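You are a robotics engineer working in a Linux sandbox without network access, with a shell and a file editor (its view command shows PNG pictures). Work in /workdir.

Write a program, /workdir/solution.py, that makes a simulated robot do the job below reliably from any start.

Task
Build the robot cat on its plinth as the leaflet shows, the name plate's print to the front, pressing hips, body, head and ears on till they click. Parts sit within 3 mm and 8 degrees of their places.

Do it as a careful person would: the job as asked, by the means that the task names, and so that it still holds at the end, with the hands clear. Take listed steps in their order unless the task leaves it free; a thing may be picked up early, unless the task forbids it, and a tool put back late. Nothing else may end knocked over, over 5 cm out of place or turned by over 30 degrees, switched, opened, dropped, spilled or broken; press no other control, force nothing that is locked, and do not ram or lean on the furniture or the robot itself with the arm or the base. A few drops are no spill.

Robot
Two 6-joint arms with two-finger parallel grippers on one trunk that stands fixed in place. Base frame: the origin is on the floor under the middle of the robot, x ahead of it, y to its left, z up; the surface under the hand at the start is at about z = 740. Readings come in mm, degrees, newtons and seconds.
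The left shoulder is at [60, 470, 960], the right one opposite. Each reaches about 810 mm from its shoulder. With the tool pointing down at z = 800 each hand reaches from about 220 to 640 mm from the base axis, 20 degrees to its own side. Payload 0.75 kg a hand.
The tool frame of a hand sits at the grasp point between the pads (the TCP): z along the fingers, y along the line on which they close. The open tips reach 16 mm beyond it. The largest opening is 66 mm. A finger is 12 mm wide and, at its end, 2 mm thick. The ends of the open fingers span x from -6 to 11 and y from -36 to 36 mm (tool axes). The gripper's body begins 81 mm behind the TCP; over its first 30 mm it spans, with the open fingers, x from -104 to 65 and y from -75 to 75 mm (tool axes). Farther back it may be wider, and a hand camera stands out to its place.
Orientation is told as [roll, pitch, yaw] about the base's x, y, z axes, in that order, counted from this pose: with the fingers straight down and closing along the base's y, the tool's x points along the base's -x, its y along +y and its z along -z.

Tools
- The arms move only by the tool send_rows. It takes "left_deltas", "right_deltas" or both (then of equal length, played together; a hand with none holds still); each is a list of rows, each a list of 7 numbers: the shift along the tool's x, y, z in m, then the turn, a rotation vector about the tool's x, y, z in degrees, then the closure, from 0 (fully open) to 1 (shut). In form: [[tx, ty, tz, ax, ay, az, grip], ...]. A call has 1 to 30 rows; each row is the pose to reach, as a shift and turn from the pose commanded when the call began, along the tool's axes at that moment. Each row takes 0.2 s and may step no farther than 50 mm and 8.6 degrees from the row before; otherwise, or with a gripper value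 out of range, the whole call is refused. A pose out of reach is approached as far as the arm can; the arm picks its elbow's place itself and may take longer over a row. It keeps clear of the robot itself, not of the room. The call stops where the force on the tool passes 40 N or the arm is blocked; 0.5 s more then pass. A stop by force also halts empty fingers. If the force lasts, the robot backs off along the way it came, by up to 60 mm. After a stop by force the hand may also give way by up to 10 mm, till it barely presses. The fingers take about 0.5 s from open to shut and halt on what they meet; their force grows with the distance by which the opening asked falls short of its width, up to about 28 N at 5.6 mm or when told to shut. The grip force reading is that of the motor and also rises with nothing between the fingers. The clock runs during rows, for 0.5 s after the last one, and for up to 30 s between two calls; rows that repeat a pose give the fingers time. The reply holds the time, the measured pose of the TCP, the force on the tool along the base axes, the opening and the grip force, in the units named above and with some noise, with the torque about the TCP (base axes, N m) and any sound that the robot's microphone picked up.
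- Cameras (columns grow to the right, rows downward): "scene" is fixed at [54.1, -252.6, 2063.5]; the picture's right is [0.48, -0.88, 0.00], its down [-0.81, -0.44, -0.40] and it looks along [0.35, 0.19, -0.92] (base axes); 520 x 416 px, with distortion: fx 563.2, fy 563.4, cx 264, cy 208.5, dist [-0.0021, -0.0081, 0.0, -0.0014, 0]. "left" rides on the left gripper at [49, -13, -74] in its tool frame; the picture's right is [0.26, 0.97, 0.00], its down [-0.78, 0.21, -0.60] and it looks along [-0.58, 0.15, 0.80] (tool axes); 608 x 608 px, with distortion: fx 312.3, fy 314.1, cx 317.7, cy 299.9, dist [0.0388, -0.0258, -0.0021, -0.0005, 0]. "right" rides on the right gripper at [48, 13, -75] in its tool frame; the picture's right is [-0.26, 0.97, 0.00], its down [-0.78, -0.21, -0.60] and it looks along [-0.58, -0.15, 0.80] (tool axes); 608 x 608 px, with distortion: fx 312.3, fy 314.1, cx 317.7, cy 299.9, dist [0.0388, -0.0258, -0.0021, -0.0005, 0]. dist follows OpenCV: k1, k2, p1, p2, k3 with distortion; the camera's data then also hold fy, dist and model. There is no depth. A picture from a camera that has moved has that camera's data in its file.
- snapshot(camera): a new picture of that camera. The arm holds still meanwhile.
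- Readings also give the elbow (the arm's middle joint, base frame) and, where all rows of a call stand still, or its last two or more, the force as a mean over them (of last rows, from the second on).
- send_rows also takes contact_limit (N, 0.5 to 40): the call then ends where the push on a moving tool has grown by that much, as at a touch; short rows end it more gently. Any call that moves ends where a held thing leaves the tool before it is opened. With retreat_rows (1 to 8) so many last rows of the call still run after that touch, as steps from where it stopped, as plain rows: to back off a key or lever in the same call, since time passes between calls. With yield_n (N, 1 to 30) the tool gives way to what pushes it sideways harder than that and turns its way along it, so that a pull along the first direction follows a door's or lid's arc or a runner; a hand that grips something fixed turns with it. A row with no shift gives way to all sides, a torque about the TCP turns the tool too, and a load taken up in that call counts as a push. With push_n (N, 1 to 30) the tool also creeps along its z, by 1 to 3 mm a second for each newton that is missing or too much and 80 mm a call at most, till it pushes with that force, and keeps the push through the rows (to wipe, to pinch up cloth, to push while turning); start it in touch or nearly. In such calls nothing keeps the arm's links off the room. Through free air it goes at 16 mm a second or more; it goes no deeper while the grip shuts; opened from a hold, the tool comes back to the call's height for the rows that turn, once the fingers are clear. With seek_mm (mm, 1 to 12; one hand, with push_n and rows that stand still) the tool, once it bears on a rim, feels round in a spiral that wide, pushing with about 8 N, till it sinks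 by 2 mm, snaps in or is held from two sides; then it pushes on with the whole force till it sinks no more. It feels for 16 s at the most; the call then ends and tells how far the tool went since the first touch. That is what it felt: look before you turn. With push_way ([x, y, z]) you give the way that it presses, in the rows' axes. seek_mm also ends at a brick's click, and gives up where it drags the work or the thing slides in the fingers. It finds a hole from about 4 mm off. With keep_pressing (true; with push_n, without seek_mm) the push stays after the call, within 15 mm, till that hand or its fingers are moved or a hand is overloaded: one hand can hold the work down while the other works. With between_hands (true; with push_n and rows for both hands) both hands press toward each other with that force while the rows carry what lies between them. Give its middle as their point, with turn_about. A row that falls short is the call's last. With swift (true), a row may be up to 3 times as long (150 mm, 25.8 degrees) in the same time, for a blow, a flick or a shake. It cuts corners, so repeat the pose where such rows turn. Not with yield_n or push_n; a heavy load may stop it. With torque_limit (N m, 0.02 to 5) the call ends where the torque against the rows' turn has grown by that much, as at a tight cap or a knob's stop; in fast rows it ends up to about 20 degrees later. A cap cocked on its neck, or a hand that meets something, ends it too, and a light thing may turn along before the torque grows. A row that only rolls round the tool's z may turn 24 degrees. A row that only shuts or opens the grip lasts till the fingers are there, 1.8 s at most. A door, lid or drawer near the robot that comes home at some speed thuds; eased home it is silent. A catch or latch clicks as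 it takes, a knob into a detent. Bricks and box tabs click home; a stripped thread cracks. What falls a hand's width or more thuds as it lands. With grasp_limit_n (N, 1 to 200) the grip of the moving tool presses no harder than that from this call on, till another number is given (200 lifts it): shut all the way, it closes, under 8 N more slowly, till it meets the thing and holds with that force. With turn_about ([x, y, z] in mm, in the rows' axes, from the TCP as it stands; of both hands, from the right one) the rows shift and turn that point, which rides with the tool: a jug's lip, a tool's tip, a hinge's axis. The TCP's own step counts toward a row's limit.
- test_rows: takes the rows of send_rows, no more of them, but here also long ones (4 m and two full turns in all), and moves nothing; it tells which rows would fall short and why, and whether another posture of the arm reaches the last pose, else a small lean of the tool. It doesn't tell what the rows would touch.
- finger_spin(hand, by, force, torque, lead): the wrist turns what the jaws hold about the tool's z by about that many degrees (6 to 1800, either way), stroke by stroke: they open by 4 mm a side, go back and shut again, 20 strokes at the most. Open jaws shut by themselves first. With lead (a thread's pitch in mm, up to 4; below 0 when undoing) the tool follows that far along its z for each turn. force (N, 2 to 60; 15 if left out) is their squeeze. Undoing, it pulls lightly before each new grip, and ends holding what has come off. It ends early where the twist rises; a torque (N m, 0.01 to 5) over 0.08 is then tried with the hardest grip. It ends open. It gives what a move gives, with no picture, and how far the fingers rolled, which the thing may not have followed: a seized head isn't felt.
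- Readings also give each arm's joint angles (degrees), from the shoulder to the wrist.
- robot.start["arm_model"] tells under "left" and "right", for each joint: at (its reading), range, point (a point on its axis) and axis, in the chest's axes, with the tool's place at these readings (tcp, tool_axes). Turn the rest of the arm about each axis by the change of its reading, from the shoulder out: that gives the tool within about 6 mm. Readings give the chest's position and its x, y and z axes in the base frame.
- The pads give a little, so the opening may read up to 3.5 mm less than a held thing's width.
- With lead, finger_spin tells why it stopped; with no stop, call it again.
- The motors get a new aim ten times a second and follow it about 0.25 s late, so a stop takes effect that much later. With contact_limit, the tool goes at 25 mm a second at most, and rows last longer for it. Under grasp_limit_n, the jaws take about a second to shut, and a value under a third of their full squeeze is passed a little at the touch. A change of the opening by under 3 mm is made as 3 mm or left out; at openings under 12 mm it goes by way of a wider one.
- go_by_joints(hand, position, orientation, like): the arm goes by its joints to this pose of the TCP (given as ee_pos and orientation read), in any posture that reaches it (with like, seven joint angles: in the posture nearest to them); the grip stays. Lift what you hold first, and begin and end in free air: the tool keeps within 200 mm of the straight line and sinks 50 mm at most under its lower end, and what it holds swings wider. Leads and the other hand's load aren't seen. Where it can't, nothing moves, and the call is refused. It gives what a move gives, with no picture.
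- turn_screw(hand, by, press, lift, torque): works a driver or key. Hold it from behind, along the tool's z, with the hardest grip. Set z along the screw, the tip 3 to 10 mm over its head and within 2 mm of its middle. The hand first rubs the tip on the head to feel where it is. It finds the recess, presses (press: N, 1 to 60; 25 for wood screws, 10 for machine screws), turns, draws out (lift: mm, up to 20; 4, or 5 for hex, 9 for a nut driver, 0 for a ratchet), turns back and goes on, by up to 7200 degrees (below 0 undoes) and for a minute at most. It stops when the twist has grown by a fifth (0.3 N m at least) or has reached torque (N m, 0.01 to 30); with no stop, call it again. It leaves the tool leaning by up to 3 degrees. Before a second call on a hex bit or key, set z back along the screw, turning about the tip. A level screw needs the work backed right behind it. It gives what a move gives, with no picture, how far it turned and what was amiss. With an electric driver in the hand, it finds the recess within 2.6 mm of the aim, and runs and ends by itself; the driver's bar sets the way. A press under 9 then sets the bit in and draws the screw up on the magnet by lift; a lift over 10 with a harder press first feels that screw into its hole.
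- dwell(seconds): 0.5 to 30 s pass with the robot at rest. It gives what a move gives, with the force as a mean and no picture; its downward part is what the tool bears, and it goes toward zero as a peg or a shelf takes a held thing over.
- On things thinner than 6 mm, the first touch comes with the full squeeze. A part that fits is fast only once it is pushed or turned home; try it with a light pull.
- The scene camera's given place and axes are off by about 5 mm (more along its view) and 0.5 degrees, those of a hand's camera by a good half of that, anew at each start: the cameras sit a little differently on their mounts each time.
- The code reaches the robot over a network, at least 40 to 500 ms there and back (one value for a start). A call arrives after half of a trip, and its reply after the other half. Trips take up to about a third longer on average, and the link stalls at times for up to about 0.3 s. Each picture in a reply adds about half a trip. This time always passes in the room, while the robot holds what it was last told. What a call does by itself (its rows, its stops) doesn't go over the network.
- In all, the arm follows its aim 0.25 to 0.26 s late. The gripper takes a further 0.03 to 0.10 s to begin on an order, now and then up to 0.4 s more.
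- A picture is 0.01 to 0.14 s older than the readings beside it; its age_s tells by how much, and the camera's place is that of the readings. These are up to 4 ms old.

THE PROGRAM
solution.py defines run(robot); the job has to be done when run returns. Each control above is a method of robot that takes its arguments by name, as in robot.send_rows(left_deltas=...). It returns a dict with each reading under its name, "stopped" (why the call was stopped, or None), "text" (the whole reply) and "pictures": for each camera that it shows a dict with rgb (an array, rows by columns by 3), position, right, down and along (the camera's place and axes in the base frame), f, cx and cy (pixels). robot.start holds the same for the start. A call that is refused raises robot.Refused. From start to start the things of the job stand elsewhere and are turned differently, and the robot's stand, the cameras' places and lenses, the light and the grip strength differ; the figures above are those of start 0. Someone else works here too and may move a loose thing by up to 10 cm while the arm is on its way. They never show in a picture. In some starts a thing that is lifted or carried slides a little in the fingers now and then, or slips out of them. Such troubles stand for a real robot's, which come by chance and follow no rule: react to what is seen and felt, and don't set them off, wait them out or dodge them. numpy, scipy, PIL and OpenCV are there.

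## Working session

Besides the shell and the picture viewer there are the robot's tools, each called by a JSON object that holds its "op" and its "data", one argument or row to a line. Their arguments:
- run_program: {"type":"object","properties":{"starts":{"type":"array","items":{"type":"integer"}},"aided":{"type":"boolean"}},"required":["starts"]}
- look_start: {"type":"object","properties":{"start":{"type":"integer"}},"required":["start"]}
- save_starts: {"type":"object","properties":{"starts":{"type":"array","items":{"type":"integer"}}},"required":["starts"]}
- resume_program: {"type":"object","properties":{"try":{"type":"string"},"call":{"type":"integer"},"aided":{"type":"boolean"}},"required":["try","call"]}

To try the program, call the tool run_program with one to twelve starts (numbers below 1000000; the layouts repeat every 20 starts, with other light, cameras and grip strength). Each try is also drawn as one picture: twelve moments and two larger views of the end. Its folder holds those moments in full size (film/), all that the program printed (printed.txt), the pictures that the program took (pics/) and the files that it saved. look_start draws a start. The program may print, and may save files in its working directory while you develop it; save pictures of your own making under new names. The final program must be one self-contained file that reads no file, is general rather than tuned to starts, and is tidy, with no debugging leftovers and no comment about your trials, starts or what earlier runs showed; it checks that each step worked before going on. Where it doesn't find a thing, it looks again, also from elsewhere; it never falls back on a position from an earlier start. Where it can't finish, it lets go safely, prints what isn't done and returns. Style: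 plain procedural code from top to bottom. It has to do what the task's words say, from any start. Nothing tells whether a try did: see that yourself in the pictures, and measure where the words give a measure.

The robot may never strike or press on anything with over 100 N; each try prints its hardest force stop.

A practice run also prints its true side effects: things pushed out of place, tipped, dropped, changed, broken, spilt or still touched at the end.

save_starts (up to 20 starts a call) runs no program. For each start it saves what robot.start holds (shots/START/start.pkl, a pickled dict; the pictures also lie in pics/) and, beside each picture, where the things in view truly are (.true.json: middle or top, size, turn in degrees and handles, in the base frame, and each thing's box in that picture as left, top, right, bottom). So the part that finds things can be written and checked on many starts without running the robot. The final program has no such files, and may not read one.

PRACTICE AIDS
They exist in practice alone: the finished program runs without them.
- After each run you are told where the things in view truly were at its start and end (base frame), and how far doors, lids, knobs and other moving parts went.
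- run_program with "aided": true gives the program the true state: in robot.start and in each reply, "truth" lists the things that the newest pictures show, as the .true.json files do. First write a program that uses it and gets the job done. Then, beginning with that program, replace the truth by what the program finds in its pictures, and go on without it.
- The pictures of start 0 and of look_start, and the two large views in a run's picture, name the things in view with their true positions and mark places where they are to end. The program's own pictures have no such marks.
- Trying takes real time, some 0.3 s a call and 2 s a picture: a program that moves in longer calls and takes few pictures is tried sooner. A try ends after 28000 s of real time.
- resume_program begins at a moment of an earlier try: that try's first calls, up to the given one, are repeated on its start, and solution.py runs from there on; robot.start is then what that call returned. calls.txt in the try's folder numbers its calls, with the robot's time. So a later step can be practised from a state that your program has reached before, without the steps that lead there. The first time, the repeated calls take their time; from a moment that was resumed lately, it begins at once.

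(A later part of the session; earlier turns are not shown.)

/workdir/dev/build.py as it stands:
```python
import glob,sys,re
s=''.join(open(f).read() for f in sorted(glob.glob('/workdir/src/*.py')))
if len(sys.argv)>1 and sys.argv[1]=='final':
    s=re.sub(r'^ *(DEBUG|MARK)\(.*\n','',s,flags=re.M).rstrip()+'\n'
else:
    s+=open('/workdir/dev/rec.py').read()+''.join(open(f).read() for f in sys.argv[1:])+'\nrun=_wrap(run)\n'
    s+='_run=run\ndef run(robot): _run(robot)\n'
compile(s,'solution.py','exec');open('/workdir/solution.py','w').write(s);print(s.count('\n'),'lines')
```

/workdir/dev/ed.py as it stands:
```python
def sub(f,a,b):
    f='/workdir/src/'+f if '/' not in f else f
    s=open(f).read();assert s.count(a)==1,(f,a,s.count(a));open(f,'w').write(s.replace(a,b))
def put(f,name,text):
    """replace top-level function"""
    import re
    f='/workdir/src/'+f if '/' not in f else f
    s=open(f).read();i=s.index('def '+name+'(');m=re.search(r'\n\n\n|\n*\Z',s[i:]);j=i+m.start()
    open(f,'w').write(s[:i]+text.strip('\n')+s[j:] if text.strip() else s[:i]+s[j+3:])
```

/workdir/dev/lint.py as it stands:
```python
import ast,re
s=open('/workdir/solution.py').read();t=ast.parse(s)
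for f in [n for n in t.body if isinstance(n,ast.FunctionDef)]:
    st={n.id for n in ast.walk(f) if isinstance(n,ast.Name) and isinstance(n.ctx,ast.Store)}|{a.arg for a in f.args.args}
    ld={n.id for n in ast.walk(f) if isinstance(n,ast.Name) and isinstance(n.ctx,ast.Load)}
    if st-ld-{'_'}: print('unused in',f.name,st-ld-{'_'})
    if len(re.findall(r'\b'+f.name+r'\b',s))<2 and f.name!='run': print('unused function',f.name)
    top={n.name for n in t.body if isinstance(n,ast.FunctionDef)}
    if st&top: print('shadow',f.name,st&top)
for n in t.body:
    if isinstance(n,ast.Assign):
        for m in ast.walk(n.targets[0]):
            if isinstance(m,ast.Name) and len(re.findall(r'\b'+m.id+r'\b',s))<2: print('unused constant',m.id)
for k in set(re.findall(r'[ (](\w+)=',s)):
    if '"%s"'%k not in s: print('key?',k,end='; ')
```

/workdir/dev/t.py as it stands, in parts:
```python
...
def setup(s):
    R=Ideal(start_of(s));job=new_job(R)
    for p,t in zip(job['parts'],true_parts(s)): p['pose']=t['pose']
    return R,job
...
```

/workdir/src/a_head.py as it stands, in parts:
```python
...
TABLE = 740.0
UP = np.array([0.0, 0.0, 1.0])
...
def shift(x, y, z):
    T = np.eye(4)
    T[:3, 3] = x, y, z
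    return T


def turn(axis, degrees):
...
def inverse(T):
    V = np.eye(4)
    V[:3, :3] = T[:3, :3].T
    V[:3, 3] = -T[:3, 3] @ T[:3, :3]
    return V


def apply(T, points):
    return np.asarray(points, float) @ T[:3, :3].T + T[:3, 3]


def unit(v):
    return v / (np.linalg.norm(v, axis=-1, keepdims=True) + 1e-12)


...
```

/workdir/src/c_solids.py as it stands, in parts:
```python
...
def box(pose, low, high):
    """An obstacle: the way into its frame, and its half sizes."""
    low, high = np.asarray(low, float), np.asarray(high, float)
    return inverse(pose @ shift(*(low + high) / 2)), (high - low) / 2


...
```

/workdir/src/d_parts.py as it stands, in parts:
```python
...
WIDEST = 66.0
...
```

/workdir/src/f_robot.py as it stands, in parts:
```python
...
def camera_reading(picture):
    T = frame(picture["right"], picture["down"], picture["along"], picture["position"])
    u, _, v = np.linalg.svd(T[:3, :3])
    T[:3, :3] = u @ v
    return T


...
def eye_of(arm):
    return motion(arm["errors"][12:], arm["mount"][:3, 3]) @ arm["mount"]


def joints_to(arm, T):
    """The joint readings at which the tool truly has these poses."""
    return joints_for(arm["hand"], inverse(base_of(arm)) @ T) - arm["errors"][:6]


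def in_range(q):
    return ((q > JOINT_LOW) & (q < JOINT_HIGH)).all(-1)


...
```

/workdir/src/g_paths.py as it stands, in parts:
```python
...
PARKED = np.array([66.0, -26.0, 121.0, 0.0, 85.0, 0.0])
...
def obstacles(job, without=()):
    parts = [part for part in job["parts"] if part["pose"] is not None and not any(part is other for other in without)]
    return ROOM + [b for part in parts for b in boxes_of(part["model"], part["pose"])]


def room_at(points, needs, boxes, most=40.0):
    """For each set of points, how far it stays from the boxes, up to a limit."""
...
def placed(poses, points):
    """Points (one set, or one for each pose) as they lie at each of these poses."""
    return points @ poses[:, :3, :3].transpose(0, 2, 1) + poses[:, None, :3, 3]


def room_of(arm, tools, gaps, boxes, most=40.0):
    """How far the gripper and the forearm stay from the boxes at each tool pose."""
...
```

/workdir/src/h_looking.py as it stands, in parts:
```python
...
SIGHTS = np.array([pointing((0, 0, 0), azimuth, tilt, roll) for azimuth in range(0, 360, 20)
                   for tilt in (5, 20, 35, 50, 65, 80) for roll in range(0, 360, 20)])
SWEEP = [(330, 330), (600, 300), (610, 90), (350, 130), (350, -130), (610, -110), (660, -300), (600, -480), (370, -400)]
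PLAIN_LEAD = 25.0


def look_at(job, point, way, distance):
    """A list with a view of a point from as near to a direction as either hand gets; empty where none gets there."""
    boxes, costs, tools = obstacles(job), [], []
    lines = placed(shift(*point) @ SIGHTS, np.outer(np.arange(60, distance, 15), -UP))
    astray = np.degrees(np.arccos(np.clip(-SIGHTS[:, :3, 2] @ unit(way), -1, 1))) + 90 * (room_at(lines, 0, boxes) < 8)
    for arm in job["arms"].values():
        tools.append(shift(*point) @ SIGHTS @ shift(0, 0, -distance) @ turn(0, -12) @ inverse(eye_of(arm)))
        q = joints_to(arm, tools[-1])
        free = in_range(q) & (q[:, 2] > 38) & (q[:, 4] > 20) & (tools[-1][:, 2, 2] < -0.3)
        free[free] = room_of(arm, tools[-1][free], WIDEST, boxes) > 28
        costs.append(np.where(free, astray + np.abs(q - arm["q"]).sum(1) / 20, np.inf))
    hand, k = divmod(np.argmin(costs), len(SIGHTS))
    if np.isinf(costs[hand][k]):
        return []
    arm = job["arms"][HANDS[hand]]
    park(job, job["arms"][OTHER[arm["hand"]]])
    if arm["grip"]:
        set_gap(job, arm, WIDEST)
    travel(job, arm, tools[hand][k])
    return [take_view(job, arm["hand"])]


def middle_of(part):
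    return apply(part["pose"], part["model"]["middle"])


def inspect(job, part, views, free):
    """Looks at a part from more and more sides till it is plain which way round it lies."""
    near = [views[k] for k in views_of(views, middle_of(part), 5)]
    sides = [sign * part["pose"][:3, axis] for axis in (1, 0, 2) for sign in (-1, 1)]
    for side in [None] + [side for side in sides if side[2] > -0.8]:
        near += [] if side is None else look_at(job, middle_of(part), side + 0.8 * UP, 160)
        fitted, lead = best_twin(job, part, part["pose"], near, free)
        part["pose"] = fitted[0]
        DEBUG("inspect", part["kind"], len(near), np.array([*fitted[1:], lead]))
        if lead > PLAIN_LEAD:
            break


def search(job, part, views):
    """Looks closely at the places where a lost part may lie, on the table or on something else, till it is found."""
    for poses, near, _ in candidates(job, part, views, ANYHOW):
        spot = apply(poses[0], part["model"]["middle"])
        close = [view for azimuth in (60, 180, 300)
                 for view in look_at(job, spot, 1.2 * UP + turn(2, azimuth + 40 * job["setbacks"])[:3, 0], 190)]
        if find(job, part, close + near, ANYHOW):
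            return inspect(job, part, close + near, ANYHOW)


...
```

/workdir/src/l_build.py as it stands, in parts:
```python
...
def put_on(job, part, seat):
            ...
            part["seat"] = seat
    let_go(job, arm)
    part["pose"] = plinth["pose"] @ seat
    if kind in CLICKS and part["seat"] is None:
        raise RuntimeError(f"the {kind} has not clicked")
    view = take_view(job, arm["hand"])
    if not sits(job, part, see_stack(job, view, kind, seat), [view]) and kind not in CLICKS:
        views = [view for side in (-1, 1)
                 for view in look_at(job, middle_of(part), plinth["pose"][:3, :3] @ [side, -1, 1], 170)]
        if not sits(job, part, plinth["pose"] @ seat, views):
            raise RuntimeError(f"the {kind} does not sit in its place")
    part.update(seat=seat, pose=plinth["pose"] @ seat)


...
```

```bash
cd /workdir && cat src/h_finding.py
```

```text
# ---------------------------------------------------------------- finding the parts

WORK_AREA = np.stack(np.meshgrid(np.arange(220.0, 830, 4), np.arange(-600.0, 500, 4), indexing="ij"), -1)
# The shifts and turns that are open to a part that stands on the table, and to one that may lie anyhow.
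STANDING, ANYHOW = np.array([1, 1, 0, 0, 0, 1]), np.ones(6)
SQUARE_TURNS = [turn(2, yaw) @ inverse(square_to(up)) for up in (HIGH, -HIGH, WIDE, -WIDE, DEEP, -DEEP)
                for yaw in (0, 90, 180, 270)]


def in_work_area(points):
    x, y = points[..., 0], points[..., 1]
    return (x > 215) & (x < np.where(y < -220, 830, 750)) & (y > -600) & (y < 500)


def cover(mask, view, camera, points, grow):
    """Strikes the picture of a convex solid out of a mask."""
    seen = apply(inverse(camera), points)
    if seen[:, 2].min() > 0:
        outline = cv2.convexHull(np.clip(project(view, seen), -5000, 5000).round().astype(np.int32))
        cv2.fillConvexPoly(mask.view(np.uint8), outline, 0)
        cv2.polylines(mask.view(np.uint8), [outline], True, 0, 2 * grow + 1)


def clear_of_robot(job, view):
    """The pixels of a view that the robot does not hide."""
    clear = np.pad(np.ones(np.array(view["image"].shape[:2]) - 10, bool), 5)
    for hand, arm in job["arms"].items():
        if hand == view["name"]:
            clear[-30:] = False
            for side, k in itertools.product((-1, 1), range(3)):
                cover(clear, view, eye_of(arm), finger_points(FINGER[k:k + 2], side, view["gap"]), 4 + 4 * k)
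        elif view["name"] == "scene":
            for into, half in arm_boxes(arm):
                cover(clear, view, view["pose"], apply(inverse(into), SIGNS * half), 1)
    return clear


def take_view(job, name):
    """A new picture with its camera's true pose. Pictures lag behind the readings, so the arm first comes to rest."""
    time.sleep(0.2)
    reply = job["robot"].snapshot(camera=name)
    listen(job, reply)
    picture = reply["pictures"][name]
    view = dict(name=name, image=cv2.GaussianBlur(np.asarray(picture["rgb"], np.uint8), (0, 0), 0.6), free={}, maps={},
                f=picture["f"], fy=picture["fy"], cx=picture["cx"] - 0.5, cy=picture["cy"] - 0.3, dist=picture["dist"],
                gains=job["gains"][name].astype(np.float32))
    if name == "scene":
        view["pose"] = job["scene"]
    else:
        arm = job["arms"][name]
        take_reading(arm, camera_reading(picture) @ inverse(arm["mount"]))
        view.update(q=arm["q"], gap=arm["gap"], pose=tool_of(arm) @ eye_of(arm))
    view["clear"] = clear_of_robot(job, view)
    return view


def colour_map(view, colour):
    if colour not in view["maps"]:
        view["maps"][colour] = (255 * likeness(view, view["image"].astype(np.float32), colour)).astype(np.uint8)
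    return view["maps"][colour] / np.float32(255)


def over_table(view):
    """The pixels of a view that have the work area for their background."""
    rows, columns = np.indices(view["clear"].shape)[:, 2::4, 2::4]
    rays = np.dstack([(columns - view["cx"]) / view["f"], (rows - view["cy"]) / view["fy"], np.ones(rows.shape)])
    rays, eye = rays @ view["pose"][:3, :3].T, view["pose"][:3, 3]
    inside = in_work_area(eye + rays * (TABLE - eye[2]) / np.minimum(rays[..., 2:], -0.001))
    return cv2.resize(inside.astype(np.uint8), view["clear"].shape[::-1]) > 0


def unhidden(view, others, by_plinth=False):
    """The pixels of a view in which neither the robot nor these parts show."""
    clear = view["clear"].copy()
    for part in others:
        for solid in part["model"]["solids"]:
            if by_plinth or solid["colour"] != DARK:
                cover(clear, view, view["pose"], apply(part["pose"], solid["points"]), 1)
    return clear


def evidence(job, part, views):
    """For each pixel of each view, how much it speaks for or against a thing of this part's colour."""
    colour, others, maps = part["model"]["paint"], neighbours(job, part), []
    rivals = [other for other in others if other["model"]["paint"] == colour]
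    for view in views:
        like, shown = colour_map(view, colour), unhidden(view, others)
        if colour in PLAINS:
            plinth, bright = shown & ~unhidden(view, others, True), view["image"][..., 1]
            if plinth.any():
                like *= ~plinth | (bright > 1.35 * np.median(bright[plinth]))
        else:
            shown |= unhidden(view, rivals) & (like > 0.4)
        maps.append((like - 0.4) * (shown & (over_table(view) | (like < 0.4))))
    return maps


def seeds(model, views, maps, heights):
    """The points over the table at which the views agree on the model's colour, best first."""
    size, heats = np.ptp(model["dots"][:, :2], axis=0).min(), []
    for height in heights:
        grid = np.dstack([WORK_AREA, np.full(WORK_AREA.shape[:2], height)])
        votes = np.array([sample(shows, project(view, apply(inverse(view["pose"]), grid).astype(np.float32)))
                          for view, shows in zip(views, maps)])
        doubt = 1 + (height - TABLE) / 30
        heats.append(cv2.GaussianBlur(votes.sum(0) / ((votes != 0).sum(0) + min(doubt, 4)), (0, 0), size / 16))
    heat = np.max(heats, 0) * in_work_area(WORK_AREA)
    peaks = (heat == cv2.dilate(heat, np.ones((9, 9)))) & (heat > 0.015)
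    return np.dstack([WORK_AREA, heights[np.argmax(heats, 0)]])[peaks][np.argsort(-heat[peaks])]


def colour_score(model, poses, views, maps):
    """For each pose, the area of the model that has its colour in the views less that which has not, and all seen."""
    dots, facing = placed(poses, model["dots"]), model["facing"] @ poses[:, :3, :3].transpose(0, 2, 1)
    score, seen = np.zeros((2, len(poses)))
    for view, shows in zip(views, maps):
        area = np.maximum(facing @ unit(view["pose"][:3, 3] - dots[0, 0]), 0)
        value = sample(shows, project(view, apply(inverse(view["pose"]), dots).astype(np.float32)))
        score += (area * value).sum(1) / 0.6
        seen += (area * (value != 0)).sum(1)
    return score, seen


def views_of(views, point, most):
    """The numbers of the views that show a point best."""
    around = point + 14 * SIGNS
    worth = [sample(view["clear"], project(view, apply(inverse(view["pose"]), around))).mean() ** 2
             * view["f"] / np.linalg.norm(point - view["pose"][:3, 3]) for view in views]
    return [k for k in np.argsort(worth)[::-1][:most] if worth[k] > 0.05]


def guesses(model, seed, views, maps, free):
    """The poses near a seed that put most of the model onto its colour, best first."""
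    poses = np.array([shift(*seed) @ turn(2, yaw) @ inverse(square_to(up)) @ shift(*-model["middle"])
                      for up in (WAYS if free[3] else [UP]) for yaw in range(0, 360, 20)])
    scores = colour_score(model, poses, views, maps)[0]
    for stride in (8, 5, 3, 2):
        for step in np.diag([1, 1, 1, 1, 1, 0.3])[free > 0] * stride:
            tries = np.array([poses, motion(step, seed) @ poses, motion(-step, seed) @ poses])
            scores = np.array([scores] + [colour_score(model, tried, views, maps)[0] for tried in tries[1:]])
            poses, scores = tries[scores.argmax(0), np.arange(len(poses))], scores.max(0)
        order = np.argsort(-scores)[:max(len(poses) // 2, 10)]
        poses, scores = poses[order], scores[order]
    return poses


def item_of(part, name=None, spread=(), pose=None):
    """A part as the fit takes it: free to move by a spread under a name, or else only hiding others."""
    pose = part["pose"] if pose is None else pose
    free = {name: freedom(apply(pose, part["model"]["middle"]), spread)} if name is not None else {}
    return dict(model=part["model"], pose=pose, free=free, weight=float(name is not None))


def neighbours(job, part, point=(0, 0, 0), within=np.inf):
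    """The other parts whose places are known, as far as they lie near a point."""
    return [other for other in job["parts"] if other is not part and other["pose"] is not None
            and np.linalg.norm(other["pose"][:3, 3] - point) < within]


def fit_part(job, part, pose, views, spread, reach=10):
    """The fitted pose of one part, the share of its edge points that the views confirm, and their number."""
    others = [item_of(other) for other in neighbours(job, part, pose[:3, 3], 220)]
    result = fit(views, [item_of(part, "part", spread, pose)] + others, reach)
    count = result["count"].sum()
    return result["poses"][0], result["support"].sum() / max(count, 1), count


def worth_of(fitted):
    return (fitted[1] - 0.45) * fitted[2]


def colour_share(model, pose, views, maps):
    """How much of a model has its colour in the views, from 0 to 1. One that is mostly hidden gets little."""
    score, seen = colour_score(model, pose[None], views, maps)
    return (0.6 * score[0] + 0.4 * seen[0]) / (seen[0] + (len(views) + 2) * np.abs(model["facing"]).sum() / 35)


def merit_of(part, fitted, views, maps):
    """How well both the edges and the colour of a fitted part agree with the views, from 0 to 1."""
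    pose, share, count = fitted
    return share ** 2 * count / (count + 5 * len(views) + 1) * colour_share(part["model"], pose, views, maps)


def trim_score(part, pose, views, clears):
    """How plainly the part's prints and trimmings stand out from their surroundings where this pose has them."""
    total = 0.0
    for (view, clear), (normal, outline) in itertools.product(zip(views, clears), TRIMS.get(part["kind"], ())):
        points = apply(pose, outline)
        if unit(view["pose"][:3, 3] - points.mean(0)) @ pose[:3, :3] @ normal > 0.3:
            zones = np.ones((3, *clear.shape), bool)
            for zone, grow in zip(zones, (0, 1, 3)):
                cover(zone, view, view["pose"], points, grow)
            inner, ring = (np.log(view["image"][zone] + 12.0) @ CONTRAST.T
                           for zone in (clear & ~zones[0], zones[1] & ~zones[2]))
            if len(inner) and len(ring):
                odd = np.linalg.norm(inner[::1 + len(inner) // 200, None] - ring, axis=2).min(1)
                total += np.sqrt(len(inner)) * np.clip((np.quantile(odd, 0.8) - 0.13) / 0.08, -1, 1)
    return total


def alike(part, pose):
    """The poses in which a part is just the same as in this one."""
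    flips = [np.eye(4), motion([0, 0, 0, 0, 180, 0], part["model"]["solids"][0]["middle"])]
    if part["kind"] == "leg":
        return [pose @ flip @ turn(2, yaw) for flip in flips for yaw in range(0, 360, 15)]
    return [pose @ flip for flip in flips] if part["kind"] == "collar" else [pose]


def angle_between(part, A, B):
    return min(np.linalg.norm(step_to(T, B)[3:]) for T in alike(part, A))


def best_twin(job, part, pose, views, free):
    """Among the poses in which a part's main block lies square to this one, the best fit and its lead over the rest."""
    middle = shift(*part["model"]["solids"][0]["middle"])
    fits = [fit_part(job, part, pose @ middle @ twin @ inverse(middle), views, free * (2, 2, 2, 4, 4, 4), 7)
            for twin in SQUARE_TURNS[:24 if free[3] else 4]]
    clears = [unhidden(view, neighbours(job, part)) for view in views]
    scores = [worth_of(f) + trim_score(part, f[0], views, clears) for f in fits]
    best = fits[np.argmax(scores)]
    rivals = [score for score, f in zip(scores, fits) if angle_between(part, best[0], f[0]) > 45]
    return best, max(scores) - max(rivals, default=-np.inf)


def overlaps(job, part, pose):
    """Whether a good deal of a part would be inside other parts at this pose."""
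    return (room_at(apply(pose, part["model"]["dots"])[:, None], 0, obstacles(job, [part])) < -2).mean() > 0.2


def candidates(job, part, views, free):
    """The three places where the views most look like a part, each with likely poses, its views and their evidence."""
    model, maps, found = part["model"], evidence(job, part, views), []
    heights = TABLE + (np.arange(10, 250, 14) if free[2] else model["middle"][2:])
    for seed in seeds(model, views, maps, heights)[:8]:
        chosen = views_of(views, seed, 5)
        near, shows = [views[k] for k in chosen], [maps[k] for k in chosen]
        poses = guesses(model, seed, near, shows, free)
        found.append((colour_share(model, poses[0], near, shows), poses, near, shows))
    DEBUG("  seeds", part["kind"], [(round(entry[0], 2), apply(entry[1][0], model["middle"]).round()) for entry in found])
    return [entry[1:] for entry in sorted(found, key=lambda entry: -entry[0])[:3] if entry[0] > 0.25]


def find(job, part, views, free):
    """Searches the views for a part, and tells whether it was found."""
    best = (0.18, None)
    for poses, near, shows in candidates(job, part, views, free)[:1 if free[2] else 3]:
        pose = max((fit_part(job, part, pose, near, free * (3, 3, 3, 10, 10, 10)) for pose in poses), key=worth_of)[0]
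        fitted = best_twin(job, part, pose, near, free)[0]
        merit = merit_of(part, fitted, near, shows)
        DEBUG("  cand", part["kind"], fitted[0][:3, 3], round(heading(fitted[0][:, 0])), fitted[0][2, :3], np.array([*fitted[1:], merit]))
        if merit > best[0] and fitted[1] > 0.55 and fitted[2] > 60 * free[2] and not overlaps(job, part, fitted[0]):
            best = merit, fitted[0]
    part["pose"] = best[1]
    return part["pose"] is not None


# ---------------------------------------------------------------- the first survey

# Usual sizes of an arm's errors: joints, base, camera mount (once the fingers have been seen).
ERROR_SPREAD = np.array([2.5] * 6 + [6, 6, 4, 0.5, 0.5, 0.01] + [0.3, 0.3, 0.3, 0.1, 0.1, 0.1])
# The survey's views: ahead of and aside from the middle of the kit, swing, tilt and roll of the tool.
SURVEY = [(-120, -30, 0, 10, 0), (-110, 140, 0, 0, 60), (-70, 260, 0, 5, 20), (40, 280, 35, 30, 10),
          (110, 230, 0, 20, 90), (120, 170, 0, 42, 0), (10, 160, -40, 30, 10), (10, 0, 10, 40, -60)]


def see_fingers(arm, views):
    """Finds how the hand's camera sits from where it sees the finger tips."""
    fingers = []
    for side in (-1, 1):
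        model = make_model([(DARK, finger_points(FINGER[:2], side, views[0]["gap"]))])
        model["sharp"][:] = False
        fingers.append(dict(model=model, pose=np.eye(4), free={}, weight=1 / len(views)))
    tips = np.zeros_like(views[0]["clear"])
    tips[5:400, 5:-5] = True
    spread = np.array([3, 3, 3, 0.2, 0.2, 0.2])
    free = {"mount": freedom(arm["mount"][:3, 3], spread)}
    result = fit([dict(view, pose=arm["mount"], clear=tips, free=free) for view in views], fingers, 25)
    arm["errors"][12:] = result["x"]["mount"] * spread
    DEBUG("fingers", arm["errors"][12:], result["support"].sum() / result["count"].sum())


def pose_views(job, views, spread):
    """Poses the hands' views by their arms' errors, and lets them follow changes of those errors."""
    for view in views:
        arm = job["arms"][view["name"]]
        variants = [arm] + [dict(arm, errors=arm["errors"] + change) for change in np.diag(spread) / 100]
        cameras = [tool_at(variant, view["q"]) @ eye_of(variant) for variant in variants]
        basis = np.array([step_to(cameras[0], camera) for camera in cameras[1:]]).T * 100
        view.update(pose=cameras[0], free={view["name"]: freedom(cameras[0][:3, 3], basis)})


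def match_colours(job, arm, views):
    """Finds the arm's errors roughly: those that put the parts onto their colours in all its views."""
    rng = np.random.default_rng(0)
    parts = [part for part in job["parts"] if part["pose"] is not None]
    colours = sorted({part["model"]["paint"] for part in parts})
    dots = np.vstack([apply(part["pose"], rng.choice(part["model"]["dots"], 12)) for part in parts])
    layer = np.repeat([colours.index(part["model"]["paint"]) for part in parts], 12)
    aparts = []
    for view in views:
        blobs = [cv2.medianBlur(((colour_map(view, colour) < 0.5) | ~view["clear"]).astype(np.uint8), 5)
                 for colour in colours]
        apart = np.minimum([cv2.distanceTransform(blob, cv2.DIST_L2, 3) for blob in blobs], 254).astype(np.uint8)
        apart[:, ~view["clear"]] = 255
        aparts.append(apart)
    shape = np.eye(9)
    for blur in (30, 22, 16, 11, 8, 6, 4, 3, 3):
        pose_views(job, views, ERROR_SPREAD)
        tries = rng.multivariate_normal(np.zeros(9), shape, 1500).astype(np.float32)
        worth, score = np.r_[np.exp(-np.arange(255.0) / blur), 0.6], -0.5 * (tries ** 2).sum(1)
        for view, apart in zip(views, aparts):
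            pivot, basis = view["free"][view["name"]]
            pixels = np.array([project(view, apply(inverse(motion(step, pivot) @ view["pose"]), dots))
                               for step in [np.zeros(6)] + list(basis.T[:9] / 10)], np.float32)
            at = np.clip(pixels[0] + np.tensordot(tries, 10 * (pixels[1:] - pixels[0]), 1) + 0.5, 0, apart.shape[1] - 1)
            score = score + worth[apart[layer, at[..., 1].astype(int), at[..., 0].astype(int)]].sum(1)
        best = tries[np.argsort(-score)[:60]]
        arm["errors"][:9] += best.mean(0) * ERROR_SPREAD[:9]
        shape = 1.3 * np.cov(best.T) + 1e-4 * np.eye(9)
    DEBUG("colours", arm["errors"][:9])


def adjust(job, views, scene, parts, reach):
    """Fits both arms' errors, the scene camera and the parts' places to all views at once."""
    pose_views(job, views, ERROR_SPREAD)
    scene["free"] = {"scene": freedom(scene["pose"][:3, 3], (8, 8, 12, 0.5, 0.5, 0.5))}
    items = [item_of(part, number, (4, 4, 0, 0, 0, 6)) for number, part in enumerate(parts)]
    result = fit(views + [scene], items, reach)
    for hand, arm in job["arms"].items():
        arm["errors"] += result["x"][hand] * ERROR_SPREAD
    common = np.mean([arm["errors"][6:8] for arm in job["arms"].values()], 0)
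    for arm in job["arms"].values():
        arm["errors"][6:8] -= common
    for part, pose in zip(parts, result["poses"]):
        part["pose"] = shift(*-common, 0) @ pose
    job["scene"] = scene["pose"] = shift(*-common, 0) @ result["cameras"][-1]
    pose_views(job, views, ERROR_SPREAD)
    for view in views + [scene]:
        view["free"] = {}
    shares = result["support"].sum(1) / np.maximum(result["count"].sum(1), 1)
    DEBUG("adjust", shares)
    return min(np.median([share for share, view in zip(shares, views) if view["name"] == hand]) for hand in HANDS)


def viewpoint(arm, target, swing_by, tilt, roll, distance):
    """A tool pose from which the camera sees a target, leaning more than asked where the reach demands it."""
    side = SIDE[arm["hand"]]
    azimuth = heading(target - SHOULDER[arm["hand"]])
    for more in range(0, 50, 5):
        T = pointing(target, azimuth + side * swing_by * (1 - more / 50), min(tilt + more, 55), side * roll)
        T = T @ shift(25, 0, -distance / np.sqrt(-T[2, 2]))
        q = joints_to(arm, T)
        if in_range(q) and q[2] > 32:
            return T
    return None


def look_round(job, arm, middle):
    """Pictures of the arm's side of the table, in postures as different as can be."""
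    views = []
    for ahead, aside, swing_by, tilt, roll in SURVEY:
        target = np.array([middle[0] + ahead, middle[1] + SIDE[arm["hand"]] * aside, TABLE + 20])
        goal = viewpoint(arm, target, swing_by, tilt, roll, 175)
        if goal is not None:
            travel(job, arm, goal, 38)
            views.append(take_view(job, arm["hand"]))
    park(job, arm)
    return views


def find_all(job, views, colours):
    for part in job["parts"]:
        part["pose"] = None
    for part in job["parts"]:
        if part["model"]["paint"] in colours:
            find(job, part, views, STANDING)
    return [part for part in job["parts"] if part["pose"] is not None]


def survey(job):
    """Finds the parts, and from them what is amiss in the arms' readings. Returns the views."""
    scene, views = take_view(job, "scene"), []
    parts = find_all(job, [scene], [DARK, *HUES])
    if len(parts) < 4:
        raise RuntimeError("the kit is not seen on the table")
    middle = np.mean([part["pose"][:2, 3] for part in parts], 0)
    for arm in job["arms"].values():
        arm["errors"][:] = 0
        own = look_round(job, arm, middle + 15 * job["setbacks"] * (-1) ** job["setbacks"])
        see_fingers(arm, own[:4])
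        for view in own:
            view["clear"] = clear_of_robot(job, view)
        match_colours(job, arm, own)
        views += own
    for reach in (16, 10):
        adjust(job, views, scene, parts, reach)
    parts = find_all(job, views + [scene], [DARK, WHITE, GREY, *HUES])
    if len(parts) < 8 or min(adjust(job, views, scene, parts, 7) for _ in range(2)) < 0.7:
        raise RuntimeError("the hands' pictures do not agree with each other")
    job["surveyed"] = True
    return views + [scene]
```

```bash
cd /workdir && python - <<'EOF'
exec(open('dev/lib.py').read())
mount=camera_reading(dict(position=[48,13,-75],right=[-0.26,0.97,0],down=[-0.78,-0.21,-0.6],along=[-0.58,-0.15,0.8]))
j=json.load(open('runs/019_start1012/pics/051_right.json'))
T=camera_reading(j)@inverse(mount)
print('TCP',T[:3,3],'tips',apply(T,[[3,34,16],[3,-34,16]]))
s=json.load(open('runs/019_start1012/pics/065_scene.json'));C=camera_reading(s)
for px in ((326,310),(301,314)):
    r=C[:3,:3]@[(px[0]-s['cx'])/s['f'],(px[1]-s['cy'])/s['fy'],1];print(C[:3,3]+r*(755-C[2,3])/r[2])
EOF
```

```text
TCP [ 359.15 -248.65  809.7 ] tips [[ 347.22 -239.74  775.06]
 [ 382.62 -276.19  820.26]]
[ 397.25 -295.59  755.  ]
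[ 355.16 -248.77  755.  ]
```

```bash
cd /workdir && cp -r src src_bak4 && cat > dev/lk.py <<'EOF'
src=open('/workdir/dev/t.py').read().split("if __name__")[0]
exec(src)
def choose(job,point,way,distance,layer):
    boxes,costs,tools=obstacles(job),[],[]
    lines = placed(shift(*point) @ SIGHTS, np.outer(np.arange(60, distance, 15), -UP))
    astray = np.degrees(np.arccos(np.clip(-SIGHTS[:, :3, 2] @ unit(way), -1, 1))) + 90 * (room_at(lines, 0, boxes) < 8)
    for arm in job["arms"].values():
        tools.append(shift(*point) @ SIGHTS @ shift(0, 0, -distance) @ turn(0, -12) @ inverse(eye_of(arm)))
        q = joints_to(arm, tools[-1])
        free = in_range(q) & (q[:, 2] > 38) & (q[:, 4] > 20) & (tools[-1][:, 2, 2] < -0.3)
        free[free] = room_of(arm, tools[-1][free], WIDEST, boxes+[box(np.eye(4),(0,-1500,0),(1500,1500,TABLE+layer))]) > 28
        costs.append(np.where(free, astray + np.abs(q - PARKED).sum(1) / 20, np.inf))
    hand, k = divmod(np.argmin(costs), len(SIGHTS))
    side=unit(way*[1,1,0])
    return astray[k] if np.isfinite(costs[hand][k]) else 999, -SIGHTS[k,:3,2]@side, apply(tools[hand][k],[[3,34,16],[3,-34,16]])[:,2].min()-TABLE
for dist,layer in ((160,0),(160,35),(175,35),(190,35),(190,50)):
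    rows=[]
    for s in range(0,20,4):
        R,job=setup(s)
        for p in job['parts']:
            if p['kind'] in('ear','plate','collar','boot'):
                for side in (-p['pose'][:3,1],p['pose'][:3,1],p['pose'][:3,0]):
                    rows.append(choose(job,middle_of(p),side+0.8*UP,dist,layer))
    rows=np.array(rows).reshape(-1,3,3)
    print(dist,layer,'astray',rows[:,:,0].mean(0),'facing',rows[:,:,1].mean(0),'min facing',rows[:,:,1].min(0),'lowest tip',rows[:,:,2].min(),np.median(rows[:,:,2]),flush=True)
EOF
export OMP_NUM_THREADS=1 OPENBLAS_NUM_THREADS=1; timeout 560 python dev/lk.py
```

```text
160 0 astray [ 7.25 17.04  6.83] facing [0.73 0.59 0.73] min facing [0.56 0.18 0.55] lowest tip 28.954362176724658 44.35236170568737
160 35 astray [192.88 193.67 192.96] facing [0.29 0.26 0.28] min facing [ 0.06 -0.09 -0.06] lowest tip 55.56029898711233 64.69284240299237
175 35 astray [16.94 23.29 18.43] facing [0.57 0.48 0.55] min facing [0.56 0.17 0.33] lowest tip 64.18411306486348 68.94947027552143
190 35 astray [12.01 17.91  9.97] facing [0.65 0.58 0.67] min facing [0.56 0.29 0.46] lowest tip 64.2989566539502 70.8413664396262
190 50 astray [19.38 22.88 19.74] facing [0.53 0.49 0.53] min facing [0.34 0.29 0.33] lowest tip 80.10411371203281 82.39079411862554
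```

```bash
cd /workdir && python - <<'EOF'
exec(open('dev/ed.py').read())
sub('h_looking.py','PLAIN_LEAD = 25.0\n','''PLAIN_LEAD = 25.0
CLOSE = 190.0
# A hand that only looks stays well above the low parts, wherever they may lie.
LOW_PARTS = box(np.eye(4), (0, -1500, 0), (1500, 1500, TABLE + 35))
''')
sub('h_looking.py','WIDEST, boxes) > 28','WIDEST, boxes + [LOW_PARTS]) > 28')
sub('h_looking.py','side + 0.8 * UP, 160)','side + 0.8 * UP, CLOSE)')
sub('h_looking.py','[:3, 0], 190)]','[:3, 0], CLOSE)]')
sub('l_build.py','[side, -1, 1], 170)]','[side, -1, 1], CLOSE)]')
EOF
grep -n "CLOSE\b" src/*.py; python dev/build.py final && python dev/lint.py; echo; awk 'length>120' solution.py; cp solution.py /tmp/solution_020.py; export OMP_NUM_THREADS=1 OPENBLAS_NUM_THREADS=1; python dev/t.py 3 9
```

```text
src/h_looking.py:7:CLOSE = 190.0
src/h_looking.py:43:        near += [] if side is None else look_at(job, middle_of(part), side + 0.8 * UP, CLOSE)
src/h_looking.py:56:                 for view in look_at(job, spot, 1.2 * UP + turn(2, azimuth + 40 * job["setbacks"])[:3, 0], CLOSE)]
src/l_build.py:124:                 for view in look_at(job, middle_of(part), plinth["pose"][:3, :3] @ [side, -1, 1], CLOSE)]
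1969 lines
key? roll; key? point; key? size; key? keepdims; key? key; key? repeat; key? axis; key? marks; key? indexing; key? borderMode; key? margin; key? orientation; key? spread; key? most; key? within; key? like; key? pace; key? reach; key? by_plinth; key? camera; key? without; key? default; key? inward; key? push; 
3 20 666 lllllrrrr leg R0/0 boo R0/0 boo L0/0 S S S pla L0/0 boo L0/0 boo R0/0 leg R10/10 leg R0/0 PULL-hips hip L20/20 tai R10/10 bod L10/10 arm L20/20 arm R20/20 col R10/10 hea R20/20* hea L20/20 ear L20/20 ear R20/20 llllrrrrr
9 16 603 lllllrrrr leg R0/0 boo L10/10 S S S pla L0/0 boo L0/0 boo R0/0 leg R10/10 leg R0/0 hip L30/30 tai R10/10 bod L10/10 arm L20/20 arm R20/20 col R10/10 hea R30/30* hea R10/10 ear L10/10 ear R10/10 llllrrrrr
```

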